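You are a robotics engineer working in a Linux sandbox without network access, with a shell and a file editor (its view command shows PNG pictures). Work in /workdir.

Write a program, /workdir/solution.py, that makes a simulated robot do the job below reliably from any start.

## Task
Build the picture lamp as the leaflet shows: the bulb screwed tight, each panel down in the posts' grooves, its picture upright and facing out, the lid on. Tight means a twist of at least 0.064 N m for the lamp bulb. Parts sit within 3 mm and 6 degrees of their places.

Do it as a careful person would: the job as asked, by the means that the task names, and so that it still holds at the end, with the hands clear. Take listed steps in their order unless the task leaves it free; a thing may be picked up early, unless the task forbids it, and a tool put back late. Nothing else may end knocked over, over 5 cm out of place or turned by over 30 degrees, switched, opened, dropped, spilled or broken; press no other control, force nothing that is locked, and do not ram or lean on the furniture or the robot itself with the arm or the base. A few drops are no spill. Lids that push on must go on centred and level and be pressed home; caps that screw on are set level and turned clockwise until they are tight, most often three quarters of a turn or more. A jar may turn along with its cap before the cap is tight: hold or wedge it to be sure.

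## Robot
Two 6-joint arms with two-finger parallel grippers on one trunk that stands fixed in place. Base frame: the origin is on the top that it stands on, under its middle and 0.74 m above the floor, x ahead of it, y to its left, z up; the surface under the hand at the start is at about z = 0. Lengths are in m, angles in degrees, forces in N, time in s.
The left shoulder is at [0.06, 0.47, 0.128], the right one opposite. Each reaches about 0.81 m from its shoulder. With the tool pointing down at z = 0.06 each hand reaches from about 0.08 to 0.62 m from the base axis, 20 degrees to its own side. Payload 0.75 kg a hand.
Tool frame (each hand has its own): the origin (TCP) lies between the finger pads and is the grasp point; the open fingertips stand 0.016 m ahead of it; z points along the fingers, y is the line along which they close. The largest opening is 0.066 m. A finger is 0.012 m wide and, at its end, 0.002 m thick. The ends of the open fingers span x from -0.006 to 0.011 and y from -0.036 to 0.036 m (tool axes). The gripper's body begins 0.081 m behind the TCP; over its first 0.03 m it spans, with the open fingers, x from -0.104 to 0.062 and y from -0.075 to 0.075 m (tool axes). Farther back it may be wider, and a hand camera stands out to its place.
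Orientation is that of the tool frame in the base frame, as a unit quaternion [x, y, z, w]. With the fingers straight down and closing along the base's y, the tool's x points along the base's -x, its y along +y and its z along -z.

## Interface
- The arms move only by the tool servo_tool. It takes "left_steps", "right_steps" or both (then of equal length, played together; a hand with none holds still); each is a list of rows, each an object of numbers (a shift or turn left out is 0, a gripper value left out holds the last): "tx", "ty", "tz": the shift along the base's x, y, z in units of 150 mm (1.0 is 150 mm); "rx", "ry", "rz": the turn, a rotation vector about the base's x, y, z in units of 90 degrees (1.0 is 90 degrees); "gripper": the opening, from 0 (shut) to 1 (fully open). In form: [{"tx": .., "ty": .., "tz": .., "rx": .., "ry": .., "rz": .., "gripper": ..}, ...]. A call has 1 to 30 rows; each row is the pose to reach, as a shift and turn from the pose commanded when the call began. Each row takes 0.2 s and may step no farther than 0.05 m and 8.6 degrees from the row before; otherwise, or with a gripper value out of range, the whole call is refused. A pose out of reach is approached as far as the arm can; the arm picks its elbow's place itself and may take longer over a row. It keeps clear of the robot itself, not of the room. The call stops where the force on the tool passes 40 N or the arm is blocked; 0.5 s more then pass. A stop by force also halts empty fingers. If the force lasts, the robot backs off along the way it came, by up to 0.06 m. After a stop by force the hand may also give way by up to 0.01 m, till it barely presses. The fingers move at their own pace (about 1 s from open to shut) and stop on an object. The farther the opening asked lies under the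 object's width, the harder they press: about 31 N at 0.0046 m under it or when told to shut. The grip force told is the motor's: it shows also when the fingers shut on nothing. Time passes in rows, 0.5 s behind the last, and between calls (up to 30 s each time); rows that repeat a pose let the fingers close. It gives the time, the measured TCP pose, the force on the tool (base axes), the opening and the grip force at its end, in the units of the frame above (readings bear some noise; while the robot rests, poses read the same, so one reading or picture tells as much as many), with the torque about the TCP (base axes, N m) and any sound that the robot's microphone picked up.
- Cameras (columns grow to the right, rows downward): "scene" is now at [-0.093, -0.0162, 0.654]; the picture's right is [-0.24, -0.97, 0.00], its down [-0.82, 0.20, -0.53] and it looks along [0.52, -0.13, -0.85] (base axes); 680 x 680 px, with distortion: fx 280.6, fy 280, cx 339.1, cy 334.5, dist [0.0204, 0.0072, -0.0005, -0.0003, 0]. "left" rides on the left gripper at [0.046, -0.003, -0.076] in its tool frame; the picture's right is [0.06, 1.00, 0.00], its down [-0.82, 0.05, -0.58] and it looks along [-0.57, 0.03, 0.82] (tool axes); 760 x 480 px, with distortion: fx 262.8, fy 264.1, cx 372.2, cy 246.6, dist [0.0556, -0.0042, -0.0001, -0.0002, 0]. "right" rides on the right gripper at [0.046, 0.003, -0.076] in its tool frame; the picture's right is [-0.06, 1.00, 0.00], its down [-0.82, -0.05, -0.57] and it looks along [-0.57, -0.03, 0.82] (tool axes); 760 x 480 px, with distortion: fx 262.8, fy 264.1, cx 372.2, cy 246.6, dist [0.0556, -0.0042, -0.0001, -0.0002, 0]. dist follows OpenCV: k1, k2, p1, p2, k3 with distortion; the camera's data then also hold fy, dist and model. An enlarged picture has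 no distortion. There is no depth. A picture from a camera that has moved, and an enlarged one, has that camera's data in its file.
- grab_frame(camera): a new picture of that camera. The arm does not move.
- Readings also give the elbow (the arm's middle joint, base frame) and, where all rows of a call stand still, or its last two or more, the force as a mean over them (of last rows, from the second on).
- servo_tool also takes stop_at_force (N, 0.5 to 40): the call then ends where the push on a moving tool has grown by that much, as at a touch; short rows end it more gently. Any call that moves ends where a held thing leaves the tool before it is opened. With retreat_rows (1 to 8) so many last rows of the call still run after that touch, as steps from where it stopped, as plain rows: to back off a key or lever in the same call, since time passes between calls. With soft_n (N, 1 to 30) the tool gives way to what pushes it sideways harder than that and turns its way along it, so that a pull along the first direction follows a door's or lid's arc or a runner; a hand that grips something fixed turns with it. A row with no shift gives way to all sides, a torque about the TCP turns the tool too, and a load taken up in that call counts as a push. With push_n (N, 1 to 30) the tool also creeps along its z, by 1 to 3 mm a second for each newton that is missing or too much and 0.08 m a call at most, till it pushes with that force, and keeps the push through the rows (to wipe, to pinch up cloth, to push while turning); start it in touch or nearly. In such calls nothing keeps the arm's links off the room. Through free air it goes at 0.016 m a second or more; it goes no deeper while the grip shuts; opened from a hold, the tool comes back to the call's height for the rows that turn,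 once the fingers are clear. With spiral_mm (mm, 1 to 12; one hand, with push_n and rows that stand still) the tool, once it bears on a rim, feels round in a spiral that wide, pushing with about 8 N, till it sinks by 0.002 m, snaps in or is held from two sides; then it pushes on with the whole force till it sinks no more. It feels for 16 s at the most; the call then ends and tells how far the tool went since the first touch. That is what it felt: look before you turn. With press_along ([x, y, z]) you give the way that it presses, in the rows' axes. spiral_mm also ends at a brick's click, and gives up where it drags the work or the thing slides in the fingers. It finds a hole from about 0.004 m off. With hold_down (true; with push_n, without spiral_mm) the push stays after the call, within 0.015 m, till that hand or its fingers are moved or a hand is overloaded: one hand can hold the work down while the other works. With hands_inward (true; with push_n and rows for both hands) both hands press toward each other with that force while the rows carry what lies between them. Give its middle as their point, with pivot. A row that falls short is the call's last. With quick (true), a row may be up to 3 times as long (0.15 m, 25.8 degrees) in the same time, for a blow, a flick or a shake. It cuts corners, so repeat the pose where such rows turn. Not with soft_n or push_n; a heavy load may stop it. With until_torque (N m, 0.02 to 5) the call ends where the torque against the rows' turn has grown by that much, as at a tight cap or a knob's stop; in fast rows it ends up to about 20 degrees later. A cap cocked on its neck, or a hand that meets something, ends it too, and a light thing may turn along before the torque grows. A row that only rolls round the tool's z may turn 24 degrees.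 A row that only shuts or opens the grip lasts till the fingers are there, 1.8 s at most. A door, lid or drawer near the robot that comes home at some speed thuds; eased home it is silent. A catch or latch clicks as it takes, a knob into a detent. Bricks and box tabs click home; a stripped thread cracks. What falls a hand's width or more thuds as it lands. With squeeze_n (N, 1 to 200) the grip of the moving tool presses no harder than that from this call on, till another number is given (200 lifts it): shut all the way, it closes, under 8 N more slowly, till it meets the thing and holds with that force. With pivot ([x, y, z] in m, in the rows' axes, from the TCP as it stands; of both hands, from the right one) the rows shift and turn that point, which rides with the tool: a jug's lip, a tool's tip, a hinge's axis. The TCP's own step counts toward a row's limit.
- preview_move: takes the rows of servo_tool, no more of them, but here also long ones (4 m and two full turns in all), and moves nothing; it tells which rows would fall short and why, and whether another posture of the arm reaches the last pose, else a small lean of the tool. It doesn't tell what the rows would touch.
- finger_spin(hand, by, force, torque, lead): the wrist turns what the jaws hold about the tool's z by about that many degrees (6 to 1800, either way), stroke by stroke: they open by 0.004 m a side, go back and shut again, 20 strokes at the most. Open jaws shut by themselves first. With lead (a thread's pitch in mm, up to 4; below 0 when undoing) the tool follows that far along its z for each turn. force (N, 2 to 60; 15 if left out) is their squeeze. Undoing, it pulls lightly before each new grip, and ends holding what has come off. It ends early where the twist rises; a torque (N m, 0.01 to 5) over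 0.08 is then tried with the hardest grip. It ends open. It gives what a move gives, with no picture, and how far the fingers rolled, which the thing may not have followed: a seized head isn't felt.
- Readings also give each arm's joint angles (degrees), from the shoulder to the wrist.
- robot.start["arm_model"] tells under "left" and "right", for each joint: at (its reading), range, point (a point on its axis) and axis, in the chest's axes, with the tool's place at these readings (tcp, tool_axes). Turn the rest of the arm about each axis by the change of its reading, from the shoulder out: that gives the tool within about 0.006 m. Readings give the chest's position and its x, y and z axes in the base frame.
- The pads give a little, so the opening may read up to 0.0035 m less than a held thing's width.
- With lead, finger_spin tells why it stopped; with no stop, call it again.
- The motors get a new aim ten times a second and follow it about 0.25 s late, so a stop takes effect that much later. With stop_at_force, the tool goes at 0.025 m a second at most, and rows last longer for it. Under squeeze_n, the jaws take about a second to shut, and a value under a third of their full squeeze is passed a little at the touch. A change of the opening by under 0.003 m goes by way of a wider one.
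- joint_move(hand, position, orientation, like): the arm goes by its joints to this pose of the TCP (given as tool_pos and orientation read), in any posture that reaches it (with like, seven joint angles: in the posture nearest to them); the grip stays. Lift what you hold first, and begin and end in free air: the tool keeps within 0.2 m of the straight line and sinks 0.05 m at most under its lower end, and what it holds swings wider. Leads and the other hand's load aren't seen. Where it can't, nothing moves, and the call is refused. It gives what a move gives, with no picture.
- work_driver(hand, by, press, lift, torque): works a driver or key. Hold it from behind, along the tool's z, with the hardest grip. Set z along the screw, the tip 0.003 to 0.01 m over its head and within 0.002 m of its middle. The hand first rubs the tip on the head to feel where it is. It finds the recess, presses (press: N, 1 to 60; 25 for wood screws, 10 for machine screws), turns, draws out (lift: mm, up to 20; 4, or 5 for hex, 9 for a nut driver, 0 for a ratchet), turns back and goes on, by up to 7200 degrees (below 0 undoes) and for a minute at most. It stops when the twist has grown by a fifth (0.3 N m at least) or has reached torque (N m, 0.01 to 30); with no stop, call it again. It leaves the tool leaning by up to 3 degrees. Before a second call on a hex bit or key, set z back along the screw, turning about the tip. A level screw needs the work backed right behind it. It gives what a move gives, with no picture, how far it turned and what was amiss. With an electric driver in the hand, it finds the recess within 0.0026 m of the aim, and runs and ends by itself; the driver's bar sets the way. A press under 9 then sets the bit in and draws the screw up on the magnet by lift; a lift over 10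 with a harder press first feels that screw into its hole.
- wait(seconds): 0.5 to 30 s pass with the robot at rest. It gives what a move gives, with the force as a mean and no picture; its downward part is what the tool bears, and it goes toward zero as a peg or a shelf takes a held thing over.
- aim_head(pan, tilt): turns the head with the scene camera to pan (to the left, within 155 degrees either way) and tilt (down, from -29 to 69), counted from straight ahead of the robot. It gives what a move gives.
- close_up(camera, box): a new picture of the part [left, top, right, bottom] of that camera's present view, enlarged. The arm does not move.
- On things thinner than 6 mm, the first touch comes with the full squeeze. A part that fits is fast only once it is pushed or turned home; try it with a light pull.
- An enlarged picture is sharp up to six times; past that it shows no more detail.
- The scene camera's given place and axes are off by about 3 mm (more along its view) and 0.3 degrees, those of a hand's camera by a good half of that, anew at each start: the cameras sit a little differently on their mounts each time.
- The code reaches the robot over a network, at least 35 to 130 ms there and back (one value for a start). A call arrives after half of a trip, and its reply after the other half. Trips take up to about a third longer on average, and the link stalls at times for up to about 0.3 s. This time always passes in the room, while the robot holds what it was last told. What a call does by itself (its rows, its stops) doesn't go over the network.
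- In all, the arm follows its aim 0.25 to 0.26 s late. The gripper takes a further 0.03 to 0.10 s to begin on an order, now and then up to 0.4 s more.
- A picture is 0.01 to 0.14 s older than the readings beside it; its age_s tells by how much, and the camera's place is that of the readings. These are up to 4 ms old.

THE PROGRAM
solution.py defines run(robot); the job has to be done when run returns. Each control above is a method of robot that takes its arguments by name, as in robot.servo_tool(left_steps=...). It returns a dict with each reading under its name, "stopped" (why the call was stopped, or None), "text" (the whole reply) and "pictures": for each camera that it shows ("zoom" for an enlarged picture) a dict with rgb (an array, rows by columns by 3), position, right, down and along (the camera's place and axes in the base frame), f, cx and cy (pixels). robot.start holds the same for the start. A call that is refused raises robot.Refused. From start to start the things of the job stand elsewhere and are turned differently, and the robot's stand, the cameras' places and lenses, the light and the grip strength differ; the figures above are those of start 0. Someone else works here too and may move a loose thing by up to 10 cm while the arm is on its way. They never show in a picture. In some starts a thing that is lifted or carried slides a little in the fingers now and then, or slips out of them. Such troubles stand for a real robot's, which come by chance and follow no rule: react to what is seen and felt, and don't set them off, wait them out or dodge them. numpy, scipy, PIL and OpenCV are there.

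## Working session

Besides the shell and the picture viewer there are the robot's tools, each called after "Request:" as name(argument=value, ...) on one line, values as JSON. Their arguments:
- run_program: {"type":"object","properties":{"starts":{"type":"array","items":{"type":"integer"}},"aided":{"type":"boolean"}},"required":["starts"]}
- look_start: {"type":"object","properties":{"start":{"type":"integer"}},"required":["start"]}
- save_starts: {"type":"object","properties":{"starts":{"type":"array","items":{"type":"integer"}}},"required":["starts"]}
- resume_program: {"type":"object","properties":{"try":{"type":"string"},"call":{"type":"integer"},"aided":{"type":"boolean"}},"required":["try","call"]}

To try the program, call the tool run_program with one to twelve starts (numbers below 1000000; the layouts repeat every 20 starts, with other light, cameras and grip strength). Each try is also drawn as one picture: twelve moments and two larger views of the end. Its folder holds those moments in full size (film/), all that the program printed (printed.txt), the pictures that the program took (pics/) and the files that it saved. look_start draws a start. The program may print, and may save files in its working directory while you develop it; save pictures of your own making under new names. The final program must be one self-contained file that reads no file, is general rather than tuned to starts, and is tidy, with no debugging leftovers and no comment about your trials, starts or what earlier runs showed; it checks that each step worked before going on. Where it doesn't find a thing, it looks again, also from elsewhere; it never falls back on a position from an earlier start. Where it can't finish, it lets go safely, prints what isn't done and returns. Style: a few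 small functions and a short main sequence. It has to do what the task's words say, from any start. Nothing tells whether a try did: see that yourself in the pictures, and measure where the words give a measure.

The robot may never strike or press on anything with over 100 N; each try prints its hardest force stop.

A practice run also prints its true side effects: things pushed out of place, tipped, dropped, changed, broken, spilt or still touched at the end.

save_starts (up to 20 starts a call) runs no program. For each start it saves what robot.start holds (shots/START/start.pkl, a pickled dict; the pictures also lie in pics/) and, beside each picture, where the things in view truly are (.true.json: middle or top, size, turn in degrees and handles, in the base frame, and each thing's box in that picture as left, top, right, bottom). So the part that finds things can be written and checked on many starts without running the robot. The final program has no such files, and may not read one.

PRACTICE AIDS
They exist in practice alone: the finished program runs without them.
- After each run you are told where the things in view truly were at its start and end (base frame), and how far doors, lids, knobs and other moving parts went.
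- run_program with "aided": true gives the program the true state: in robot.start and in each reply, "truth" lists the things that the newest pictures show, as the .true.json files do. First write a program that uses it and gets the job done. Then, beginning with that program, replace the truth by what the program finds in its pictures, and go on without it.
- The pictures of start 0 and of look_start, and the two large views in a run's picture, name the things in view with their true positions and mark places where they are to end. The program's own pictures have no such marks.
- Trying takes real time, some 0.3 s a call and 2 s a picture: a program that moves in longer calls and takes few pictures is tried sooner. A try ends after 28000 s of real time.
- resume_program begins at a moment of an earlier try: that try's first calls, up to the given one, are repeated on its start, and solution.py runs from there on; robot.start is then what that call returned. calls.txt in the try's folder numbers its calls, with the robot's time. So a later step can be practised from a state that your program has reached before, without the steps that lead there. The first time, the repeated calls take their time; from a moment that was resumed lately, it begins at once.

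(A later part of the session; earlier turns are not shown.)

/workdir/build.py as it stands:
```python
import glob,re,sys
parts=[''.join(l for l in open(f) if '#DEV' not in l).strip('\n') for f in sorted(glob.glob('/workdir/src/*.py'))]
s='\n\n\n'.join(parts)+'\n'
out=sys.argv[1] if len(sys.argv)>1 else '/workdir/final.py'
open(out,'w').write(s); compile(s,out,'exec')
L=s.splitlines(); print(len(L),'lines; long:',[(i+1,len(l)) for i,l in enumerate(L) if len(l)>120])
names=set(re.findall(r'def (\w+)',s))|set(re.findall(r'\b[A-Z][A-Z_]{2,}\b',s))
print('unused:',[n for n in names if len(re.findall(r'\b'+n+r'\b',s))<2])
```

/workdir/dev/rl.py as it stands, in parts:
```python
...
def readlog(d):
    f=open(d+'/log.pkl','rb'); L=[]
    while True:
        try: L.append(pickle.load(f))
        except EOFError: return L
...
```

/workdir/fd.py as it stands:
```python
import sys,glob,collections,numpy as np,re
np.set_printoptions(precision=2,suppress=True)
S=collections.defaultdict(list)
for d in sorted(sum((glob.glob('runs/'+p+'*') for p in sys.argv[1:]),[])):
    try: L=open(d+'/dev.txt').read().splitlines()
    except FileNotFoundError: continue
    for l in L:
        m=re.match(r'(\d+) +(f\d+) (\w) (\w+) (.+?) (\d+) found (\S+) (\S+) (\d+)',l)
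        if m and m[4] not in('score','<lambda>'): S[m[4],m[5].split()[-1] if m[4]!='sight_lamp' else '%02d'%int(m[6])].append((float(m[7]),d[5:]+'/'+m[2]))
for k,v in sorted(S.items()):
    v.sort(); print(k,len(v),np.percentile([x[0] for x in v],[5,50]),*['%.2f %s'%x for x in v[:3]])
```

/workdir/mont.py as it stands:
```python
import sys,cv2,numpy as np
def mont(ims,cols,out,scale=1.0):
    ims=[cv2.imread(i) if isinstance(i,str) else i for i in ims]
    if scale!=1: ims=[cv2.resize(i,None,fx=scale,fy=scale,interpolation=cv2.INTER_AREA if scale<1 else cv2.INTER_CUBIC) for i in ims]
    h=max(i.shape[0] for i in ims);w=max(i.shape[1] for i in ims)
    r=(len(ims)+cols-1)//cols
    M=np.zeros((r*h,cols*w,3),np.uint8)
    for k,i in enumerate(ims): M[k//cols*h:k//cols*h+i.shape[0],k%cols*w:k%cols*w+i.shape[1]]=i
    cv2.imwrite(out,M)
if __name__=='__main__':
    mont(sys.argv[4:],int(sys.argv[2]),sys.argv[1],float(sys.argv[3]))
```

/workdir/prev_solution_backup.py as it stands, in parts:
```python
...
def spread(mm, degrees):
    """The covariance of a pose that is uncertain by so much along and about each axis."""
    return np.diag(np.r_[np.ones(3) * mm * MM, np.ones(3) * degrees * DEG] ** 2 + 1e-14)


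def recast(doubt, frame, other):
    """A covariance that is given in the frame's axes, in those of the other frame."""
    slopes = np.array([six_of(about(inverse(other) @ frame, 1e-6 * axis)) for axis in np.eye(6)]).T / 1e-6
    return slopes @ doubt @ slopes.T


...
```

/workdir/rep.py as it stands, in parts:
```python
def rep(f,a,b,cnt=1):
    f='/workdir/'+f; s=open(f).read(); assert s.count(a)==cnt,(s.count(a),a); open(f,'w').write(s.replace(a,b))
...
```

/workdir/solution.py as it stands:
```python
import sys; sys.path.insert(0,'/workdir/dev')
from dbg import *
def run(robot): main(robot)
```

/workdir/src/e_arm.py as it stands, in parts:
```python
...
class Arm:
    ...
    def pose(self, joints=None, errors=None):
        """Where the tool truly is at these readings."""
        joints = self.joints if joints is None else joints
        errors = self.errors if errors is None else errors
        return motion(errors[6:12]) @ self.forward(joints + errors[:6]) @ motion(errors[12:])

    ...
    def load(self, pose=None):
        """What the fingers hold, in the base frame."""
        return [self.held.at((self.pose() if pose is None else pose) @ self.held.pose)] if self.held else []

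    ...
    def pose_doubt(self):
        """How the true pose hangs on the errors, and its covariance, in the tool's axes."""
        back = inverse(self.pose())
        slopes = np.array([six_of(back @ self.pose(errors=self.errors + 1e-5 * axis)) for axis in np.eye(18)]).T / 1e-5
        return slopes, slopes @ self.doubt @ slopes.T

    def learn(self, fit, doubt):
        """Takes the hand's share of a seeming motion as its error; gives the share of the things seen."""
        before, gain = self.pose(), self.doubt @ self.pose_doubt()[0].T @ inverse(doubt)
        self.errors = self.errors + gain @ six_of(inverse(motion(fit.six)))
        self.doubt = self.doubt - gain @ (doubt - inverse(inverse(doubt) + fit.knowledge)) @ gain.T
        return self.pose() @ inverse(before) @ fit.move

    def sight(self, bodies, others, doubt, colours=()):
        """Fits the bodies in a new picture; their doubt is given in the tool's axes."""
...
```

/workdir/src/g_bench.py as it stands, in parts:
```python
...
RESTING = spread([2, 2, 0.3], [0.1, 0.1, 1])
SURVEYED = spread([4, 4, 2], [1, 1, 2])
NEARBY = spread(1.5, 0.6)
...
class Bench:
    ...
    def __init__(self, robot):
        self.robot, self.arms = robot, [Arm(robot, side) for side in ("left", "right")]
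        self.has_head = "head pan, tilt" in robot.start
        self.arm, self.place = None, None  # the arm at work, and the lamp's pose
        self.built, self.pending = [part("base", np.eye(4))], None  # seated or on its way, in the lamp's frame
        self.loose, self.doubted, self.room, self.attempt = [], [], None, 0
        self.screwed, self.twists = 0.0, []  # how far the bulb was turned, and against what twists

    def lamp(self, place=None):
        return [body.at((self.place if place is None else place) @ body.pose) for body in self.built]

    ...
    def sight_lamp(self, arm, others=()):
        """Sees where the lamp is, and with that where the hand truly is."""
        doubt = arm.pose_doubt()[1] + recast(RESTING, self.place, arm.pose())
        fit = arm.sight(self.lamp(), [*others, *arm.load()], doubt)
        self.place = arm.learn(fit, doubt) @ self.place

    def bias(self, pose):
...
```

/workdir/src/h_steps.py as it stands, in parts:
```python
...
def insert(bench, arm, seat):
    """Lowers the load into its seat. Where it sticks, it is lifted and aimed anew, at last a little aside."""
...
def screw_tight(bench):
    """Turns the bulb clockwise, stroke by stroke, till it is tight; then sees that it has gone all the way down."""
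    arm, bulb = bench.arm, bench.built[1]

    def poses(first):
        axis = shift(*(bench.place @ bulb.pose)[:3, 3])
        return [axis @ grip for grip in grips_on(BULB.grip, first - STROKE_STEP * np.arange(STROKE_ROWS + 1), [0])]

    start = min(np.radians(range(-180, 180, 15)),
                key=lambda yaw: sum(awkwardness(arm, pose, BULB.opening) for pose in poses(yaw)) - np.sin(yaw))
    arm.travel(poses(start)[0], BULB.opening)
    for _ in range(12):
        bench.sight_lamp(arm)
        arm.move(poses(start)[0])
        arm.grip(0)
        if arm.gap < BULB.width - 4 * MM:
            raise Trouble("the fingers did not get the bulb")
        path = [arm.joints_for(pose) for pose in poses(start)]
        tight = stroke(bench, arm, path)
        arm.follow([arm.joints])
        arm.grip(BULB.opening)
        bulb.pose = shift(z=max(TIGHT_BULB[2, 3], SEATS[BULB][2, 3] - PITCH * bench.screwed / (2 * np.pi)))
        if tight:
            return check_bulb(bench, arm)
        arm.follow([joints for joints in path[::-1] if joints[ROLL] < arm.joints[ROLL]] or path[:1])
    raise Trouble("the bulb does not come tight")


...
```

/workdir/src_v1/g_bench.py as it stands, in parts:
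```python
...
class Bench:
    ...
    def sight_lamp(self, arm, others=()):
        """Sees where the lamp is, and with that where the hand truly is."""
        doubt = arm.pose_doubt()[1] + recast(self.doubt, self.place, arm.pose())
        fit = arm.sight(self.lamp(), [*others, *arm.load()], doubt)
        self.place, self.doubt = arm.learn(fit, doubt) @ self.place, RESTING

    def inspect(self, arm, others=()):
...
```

```bash
cd /workdir; cp good4.py solution.py; python nm.py 049 | cut -c1-900; python fd.py 048 049 | cut -c1-140
```

```text
049_start410 
049_start416 293 pressed panel 3.6 | 294 pressed panel 3.6 | f089 locate green panel 0.54
049_start417 
049_start418 331 pick blue panel left cost 2.2 lean -12
049_start419 267 entered post 3.2
049_start420 203 entered post 9.7 | 214 entered post 9.9 | f098 load 3.5 -0.4 0.6 0.3 -0.6 -0.
049_start421 
049_start422 f005 locate base 0.14 | f006 locate base 0.14 | f007 locate base 0.23 | 27 !! Trouble: the base is not where it was expected | f019 check_load bulb 0.54 | 228 entered post 9.5 | 299 entered post 11.
049_start423 f104 sight_lamp base 0.58
049_start424 316 pressed panel 3.7 | 317 pressed panel 3.7
049_start425 255 entered post 9. | f066 locate white panel 0.61 | 303 pressed panel 5.1 | 304 pressed panel 5.1
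049_start426 f026 sight_lamp base 0.31 | f027 sight_lamp base 0.59
('check_bulb', 'bulb') 20 [0.86 0.9 ] 0.82 048_start402/f027 0.86 049_start423/f027 0.87 049_start424/f027
('check_load', 'base') 20 [0.72 0.77] 0.72 049_start410/f006 0.72 049_start417/f006 0.73 049_start421/f006
('check_load', 'bulb') 42 [0.69 0.79] 0.54 049_start422/f019 0.63 049_start418/f012 0.69 048_start415/f015
('check_load', 'lid') 38 [0.87 0.91] 0.84 048_start413/f099 0.85 049_start425/f104 0.87 048_start402/f098
('check_load', 'panel') 156 [0.8 0.9] 0.70 049_start425/f068 0.71 049_start425/f070 0.74 049_start422/f079
('check_load', 'post') 171 [0.7  0.78] 0.66 048_start415/f034 0.67 048_start415/f033 0.68 049_start416/f031
('has_swung', 'panel') 78 [0.78 0.89] 0.69 049_start425/f072 0.74 048_start413/f075 0.74 049_start416/f085
('locate', 'base') 44 [0.32 0.89] 0.14 049_start422/f005 0.14 049_start422/f006 0.23 049_start422/f007
('locate', 'bulb') 40 [0.9  0.93] 0.84 049_start416/f012 0.88 049_start426/f011 0.90 049_start422/f016
('locate', 'lid') 44 [0.23 0.92] 0.04 048_start415/f102 0.05 048_start415/f101 0.11 048_start415/f103
('locate', 'panel') 176 [0.31 0.85] 0.29 048_start410/f085 0.29 048_start410/f100 0.29 048_start410/f107
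('locate', 'post') 165 [0.7  0.79] 0.65 048_start415/f041 0.67 048_start415/f038 0.67 048_start415/f040
('settle', 'bulb') 20 [0.85 0.89] 0.77 048_start411/f017 0.85 049_start423/f017 0.85 049_start425/f015
('settle', 'lid') 22 [0.22 0.81] 0.20 048_start411/f100 0.22 048_start411/f101 0.22 048_start411/f102
('settle', 'panel') 90 [0.57 0.92] 0.52 048_start410/f079 0.52 048_start410/f105 0.54 048_start410/f090
('settle', 'post') 83 [0.68 0.78] 0.62 049_start425/f062 0.63 049_start425/f061 0.68 049_start422/f042
('sight_lamp', '01') 155 [0.68 0.79] 0.65 048_start410/f007 0.65 049_start410/f007 0.66 048_start410/f008
('sight_lamp', '02') 242 [0.72 0.86] 0.31 049_start426/f026 0.32 048_start410/f027 0.59 049_start426/f027
('sight_lamp', '03') 66 [0.71 0.79] 0.70 049_start422/f046 0.71 048_start402/f041 0.71 048_start402/f042
('sight_lamp', '04') 62 [0.67 0.8 ] 0.65 049_start423/f050 0.66 049_start418/f050 0.67 049_start418/f051
('sight_lamp', '05') 64 [0.73 0.8 ] 0.72 048_start415/f061 0.72 048_start415/f062 0.72 049_start423/f060
('sight_lamp', '06') 70 [0.73 0.8 ] 0.72 049_start416/f068 0.73 048_start410/f069 0.73 049_start410/f068
('sight_lamp', '07') 65 [0.72 0.77] 0.69 049_start416/f075 0.70 049_start416/f073 0.71 049_start410/f077
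('sight_lamp', '08') 57 [0.71 0.8 ] 0.70 049_start410/f084 0.71 049_start410/f082 0.71 049_start410/f086
('sight_lamp', '09') 59 [0.67 0.77] 0.65 049_start416/f092 0.66 049_start416/f093 0.67 049_start416/f095
('sight_lamp', '10') 45 [0.65 0.76] 0.58 049_start423/f104 0.63 048_start415/f110 0.65 049_start416/f105
```

```bash
cd /workdir && python mont.py v/a.png 3 0.62 runs/049_start422/f019.jpg runs/049_start422/f020.jpg runs/049_start426/f027.jpg runs/049_start423/f104.jpg runs/049_start425/f062.jpg runs/049_start416/f089.jpg; sed -n '/STEP 3/,/STEP 4/p' runs/049_start426/dev.txt | cut -c1-120 | tail -22; sed -n '/STEP 5/,/STEP 6/p' runs/049_start420/dev.txt | cut -c1-120
```

```text
131    twist [ 25.1 -30.   12.8]
132    twist [27.1 80.  12.7]
133    twist [60.8 10.  18.4]
134    twist [87.9 10.   9.5]
135    twist [103.6  90.   17.7]
136    twist [ 39.2 110.   17.2]
137    twist [79.1 90.  17.4]
138    twist [105.3  40.   17.5]
139    twist [ 52.7 120.   18.3]
140    twist [146.2 130.   15.7]
141    twist [161.9 180.   14.6]
145   f025 r sight_lamp base 2 found 0.87 0.87 487 [ 0.3  0.4  0.   0.  -0.   0. ] gap 42.3
148    twist [187.8 260.    9.1]
149    twist [322.1 440.    8.9]
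150    twist [191.9 230.   14.3]
151    twist [330.1 460.    8.2]
152    twist [334.7 450.   10.8]
157   f026 r sight_lamp base 2 found 0.31 0.28 714 [-1.9 -0.8  0.4  0.1 -0.  -0.1] gap 65.2
158   f027 r sight_lamp base 2 found 0.59 0.56 693 [ -1.7  -0.5  -0.3  -0.1  -0.  -10.6] gap 65.2
159   f028 r check_bulb bulb 1 found 0.91 0.92 202 [-0.1 -0.2  0.2 -0.   0.  -0.3] gap 65.2
159    seated [-0.1 -0.2  0.2 -0.   0.  -0.3]
159 STEP 4 post 1 real 396
182 STEP 5 post 2 real 443
182   pick post right cost 0.0 lean 0 [ 247.2 -228.4    4.6]
185    grooves [80.5  5.1]
186   f036 r locate post 1 found 0.82 0.81 248 [ 2.2 -3.5 -0.6 -0.7  0.1  0.1] gap 56.2
188   f037 r locate post 1 found 0.77 0.74 300 [-0.9  1.2 -0.2  0.2  0.1  0.1] gap 33.9
196   f038 r check_load post 1 found 0.77 0.70 176 [0.3 1.2 0.  0.7 0.  0.1] gap 15.3
197   f039 r sight_lamp base 3 found 0.88 0.87 439 [ 1.1 -1.7 -0.  -0.3  0.2 -0.2] gap 15.3
199   f040 r check_load post 1 found 0.82 0.76 180 [ 0.  -0.1  0.3 -0.   0.1 -0. ] gap 15.3
200   f041 r sight_lamp base 3 found 0.83 0.78 392 [-1.3  0.2 -0.1 -0.1  0.   0.1] gap 15.3
202    dip 2 [ 0.1 -0.2 -1.5 -0.3 -0.   0. ]
203    entered [9.7]
206   f042 r check_load post 1 found 0.77 0.71 181 [-0.1 -0.8 -1.7 -0.7  0.1  0.1] gap 15.3
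207   f043 r sight_lamp base 3 found 0.87 0.86 427 [ 0.8 -0.8  0.1 -0.1  0.1 -0.1] gap 15.3
209   f044 r check_load post 1 found 0.83 0.78 187 [ 0.2 -0.1  0.1 -0.  -0.1 -0. ] gap 15.3
210   f045 r sight_lamp base 3 found 0.84 0.82 412 [-0.9  0.8 -0.4  0.   0.1  0.2] gap 15.3
213    dip 3 [ 0.2  0.3 -1.9 -0.2  0.1  0. ]
214    entered [9.9]
217   f046 r check_load post 1 found 0.78 0.74 181 [-0.6 -1.2 -0.3 -0.9  0.3  0.1] gap 15.3
218   f047 r sight_lamp base 3 found 0.87 0.86 432 [ 1.2 -0.7  0.2 -0.1  0.  -0.2] gap 15.3
220   f048 r check_load post 1 found 0.80 0.74 188 [ 0.4 -0.   0.2 -0.  -0.2 -0. ] gap 15.3
221   f049 r sight_lamp base 3 found 0.84 0.83 377 [-1.1  0.2 -0.1 -0.   0.1  0.2] gap 15.3
227    dip 6 [-0.5 -0.1 -4.3 -0.6  0.1  0. ]
228    entered [0.1]
229    pressed [-0.1]
235   f050 r sight_lamp base 3 found 0.81 0.70 773 [-0.2 -0.1  0.2 -0.  -0.2  0.2] gap 65.9
236   f051 r settle post 1 found 0.83 0.64 550 [ 0.  -0.1  0.2  0.  -0.3 -0.5] gap 65.9
236    seated [ 0.  -0.1  0.2  0.  -0.3 -0.5]
236 STEP 6 post 3 real 573
```

View /workdir/v/a.png

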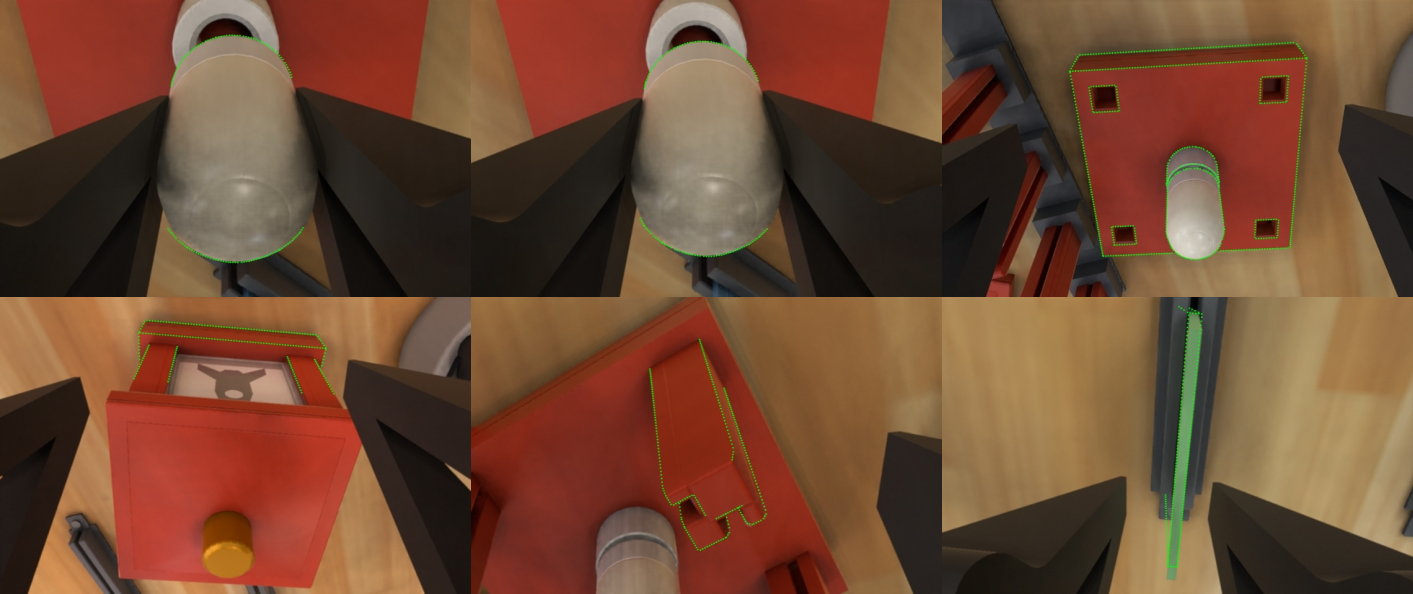

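```bash
cd /workdir && for d in runs/0*; do if [ -f $d/dev.txt ]; then awk -v d=$d '/STEP/{s=$4" "$5" "$6} /left the tool|not in the fingers|did not get/{print d, s, substr($0,1,90)}' $d/dev.txt | head -3; fi; done; grep -l "left the tool" runs/*/printed.txt | wc -l; ls runs | wc -l
python - <<'E'
from rep import *
rep('src/g_bench.py','''        doubt = arm.pose_doubt()[1] + recast(RESTING, self.place, arm.pose())
        fit = arm.sight(self.lamp(), [*others, *arm.load()], doubt)
        self.place = arm.learn(fit, doubt) @ self.place
''','''        doubt = arm.pose_doubt()[1] + recast(self.doubt, self.place, arm.pose())
        fit = arm.sight(self.lamp(), [*others, *arm.load()], doubt)
        self.place, self.doubt = arm.learn(fit, doubt) @ self.place, RESTING
''')
rep('src/g_bench.py','''        self.arm, self.place = None, None  # the arm at work, and the lamp's pose
''','''        self.arm, self.place, self.doubt = None, None, RESTING  # the arm at work; the lamp's pose and its doubt
''')
rep('src/g_bench.py','''SURVEYED =''','''TWISTED = spread([2, 2, 0.3], [0.1, 0.1, 6])
SURVEYED =''')
rep('src/h_steps.py','''        if tight:
            return check_bulb''','''        if tight:
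            bench.doubt = TWISTED  # a tight bulb takes the base along
            return check_bulb''')
E
```

```text
runs/021_start24 the yellow panel 345 !! Trouble: the fingers did not get the yellow panel
runs/021_start27 setting out the 25 !! Trouble: the right arm was stopped: stopped in row 2 (right hand): the held thing le
runs/021_start29 setting out the 26 !! Trouble: the right arm was stopped: stopped in row 1 (right hand): the held thing le
runs/026_start24 setting the bulb 63 !! Trouble: the bulb is not in the fingers
runs/026_start28 setting out the 30 !! Trouble: the left arm was stopped: stopped in row 12 (left hand): the held thing lef
runs/026_start28 post 1 real 215 !! Trouble: the base is not in the fingers
runs/026_start29 post 2 real 186 !! Trouble: the post is not in the fingers
runs/026_start30 setting the bulb 63 !! Trouble: the bulb is not in the fingers
runs/026_start31 the white panel 356 !! Trouble: the white panel is not in the fingers
runs/026_start33 the lid real 432 !! Trouble: the lid is not in the fingers
runs/027_start44 setting out the 30 !! Trouble: the left arm was stopped: stopped in row 6 (left hand): the held thing left
runs/027_start48 setting out the 30 !! Trouble: the left arm was stopped: stopped in row 6 (left hand): the held thing left
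runs/048_start411 the lid real 383 !! Trouble: the right arm was stopped: stopped in row 6 (right hand): the held thing l
9
175
```

```bash
cd /workdir && for r in 021_start27 021_start29 026_start28 027_start44 027_start48 031_start311 048_start411; do echo "== $r"; cut -c1-110 runs/$r/printed.txt | head -6; done; python - <<'E'
import sys,glob; sys.path.insert(0,'dev')
from rl import *
np.set_printoptions(precision=3,suppress=True)
for d in sorted(glob.glob('runs/0*')):
    try: L=readlog(d)
    except Exception: continue
    for i,(n,name,kw,o,dt) in enumerate(L):
        if o.get('stopped') and 'left the tool' in o['stopped']:
            s='left' if 'left_steps' in kw else 'right'
            prev=[x for x in L[:i] if s+'_tool_pos' in x[3]]
            print(d,n,len(kw[s+'_steps']),o['stopped'][:18],[ (round(x[3]['clock'],1),np.array(x[3][s+'_tool_pos']),round(x[3][s+'_finger_gap']*1e3)) for x in prev[-3:]+[L[i]]], [l for l in o['text'].split('\n') if 'ound' in l or 'thud' in l][:1])
E
```

```text
== 021_start27
25 Trouble: the right arm was stopped: stopped in row 2 (right hand): the held thing left the tool; the comman
419 built
423 JUDGE 10 seen; bad [] order True
== 021_start29
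26 Trouble: the right arm was stopped: stopped in row 1 (right hand): the held thing left the tool; the comman
412 built
416 JUDGE 9 seen; bad [] order True
== 026_start28
30 Trouble: the left arm was stopped: stopped in row 12 (left hand): the held thing left the tool; the command
184 Trouble: no hand can bring the post to its place
215 Trouble: the base is not in the fingers
252 Trouble: no hand can bring the post to its place
301 Trouble: the post does not sit right
301 NOT DONE post 1
== 027_start44
30 Trouble: the left arm was stopped: stopped in row 6 (left hand): the held thing left the tool; the commande
428 built
433 JUDGE 10 seen; bad [] order True
== 027_start48
30 Trouble: the left arm was stopped: stopped in row 6 (left hand): the held thing left the tool; the commande
382 Trouble: the white panel does not go in
485 Trouble: the white panel does not go in
586 Trouble: the white panel does not go in
687 Trouble: the white panel does not go in
687 NOT DONE the white panel
== 031_start311
Trouble: the left arm was stopped: stopped in row 6 (left hand): the held thing left the tool; the commanded p
The lamp is built.
== 048_start411
383 Trouble: the right arm was stopped: stopped in row 6 (right hand): the held thing left the tool; the comma
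436 built
440 JUDGE 7 seen; bad [] order True
runs/012_start20 49 27 stopped in row 25  [(200.3, array([ 0.157, -0.004,  0.076]), 36), (201.6, array([ 0.157, -0.005,  0.076]), 36), (203.4, array([ 0.158, -0.004,  0.076]), 24), (208.8, array([ 0.155, -0.005,  0.071]), 0)] []
runs/021_start27 25 6 stopped in row 2 ( [(37.8, array([ 0.339, -0.071,  0.042]), 44), (39.2, array([ 0.339, -0.071,  0.042]), 26), (40.8, array([ 0.339, -0.07 ,  0.076]), 9), (41.8, array([ 0.341, -0.069,  0.084]), 0)] []
runs/021_start29 26 11 stopped in row 1 ( [(39.0, array([ 0.329, -0.05 ,  0.043]), 25), (40.5, array([ 0.329, -0.05 ,  0.072]), 25), (42.3, array([ 0.329, -0.051,  0.183]), 0), (43.1, array([ 0.328, -0.051,  0.183]), 0)] []
runs/026_start28 30 12 stopped in row 12  [(52.8, array([0.379, 0.001, 0.045]), 25), (54.4, array([0.378, 0.003, 0.072]), 25), (56.3, array([0.377, 0.007, 0.177]), 25), (59.2, array([0.195, 0.002, 0.184]), 0)] ['heard: thud']
runs/027_start44 30 6 stopped in row 6 ( [(46.1, array([ 0.269, -0.03 ,  0.048]), 44), (47.7, array([ 0.269, -0.03 ,  0.048]), 26), (49.2, array([ 0.268, -0.028,  0.076]), 26), (51.4, array([ 0.267, -0.026,  0.191]), 0)] []
runs/027_start48 30 6 stopped in row 6 ( [(52.0, array([0.378, 0.005, 0.043]), 44), (53.4, array([0.379, 0.004, 0.045]), 26), (55.2, array([0.378, 0.004, 0.075]), 26), (57.2, array([0.376, 0.009, 0.17 ]), 0)] []
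runs/048_start411 383 6 stopped in row 6 ( [(683.7, array([ 0.377, -0.148,  0.042]), 39), (685.1, array([ 0.377, -0.148,  0.042]), 21), (686.6, array([ 0.377, -0.148,  0.077]), 21), (688.7, array([ 0.377, -0.148,  0.175]), 0)] []
```

```bash
cd /workdir && python build.py good5.py && cp good5.py solution.py && cp -r src src_v5
```

```text
1492 lines; long: []
unused: ['BORDER_REPLICATE', 'RETR_EXTERNAL', 'MORPH_OPEN', 'INTER_CUBIC', 'CHAIN_APPROX_SIMPLE', 'INTER_AREA', 'BORDER_TRANSPARENT', 'INTER_NEAREST', 'WAIST']
```

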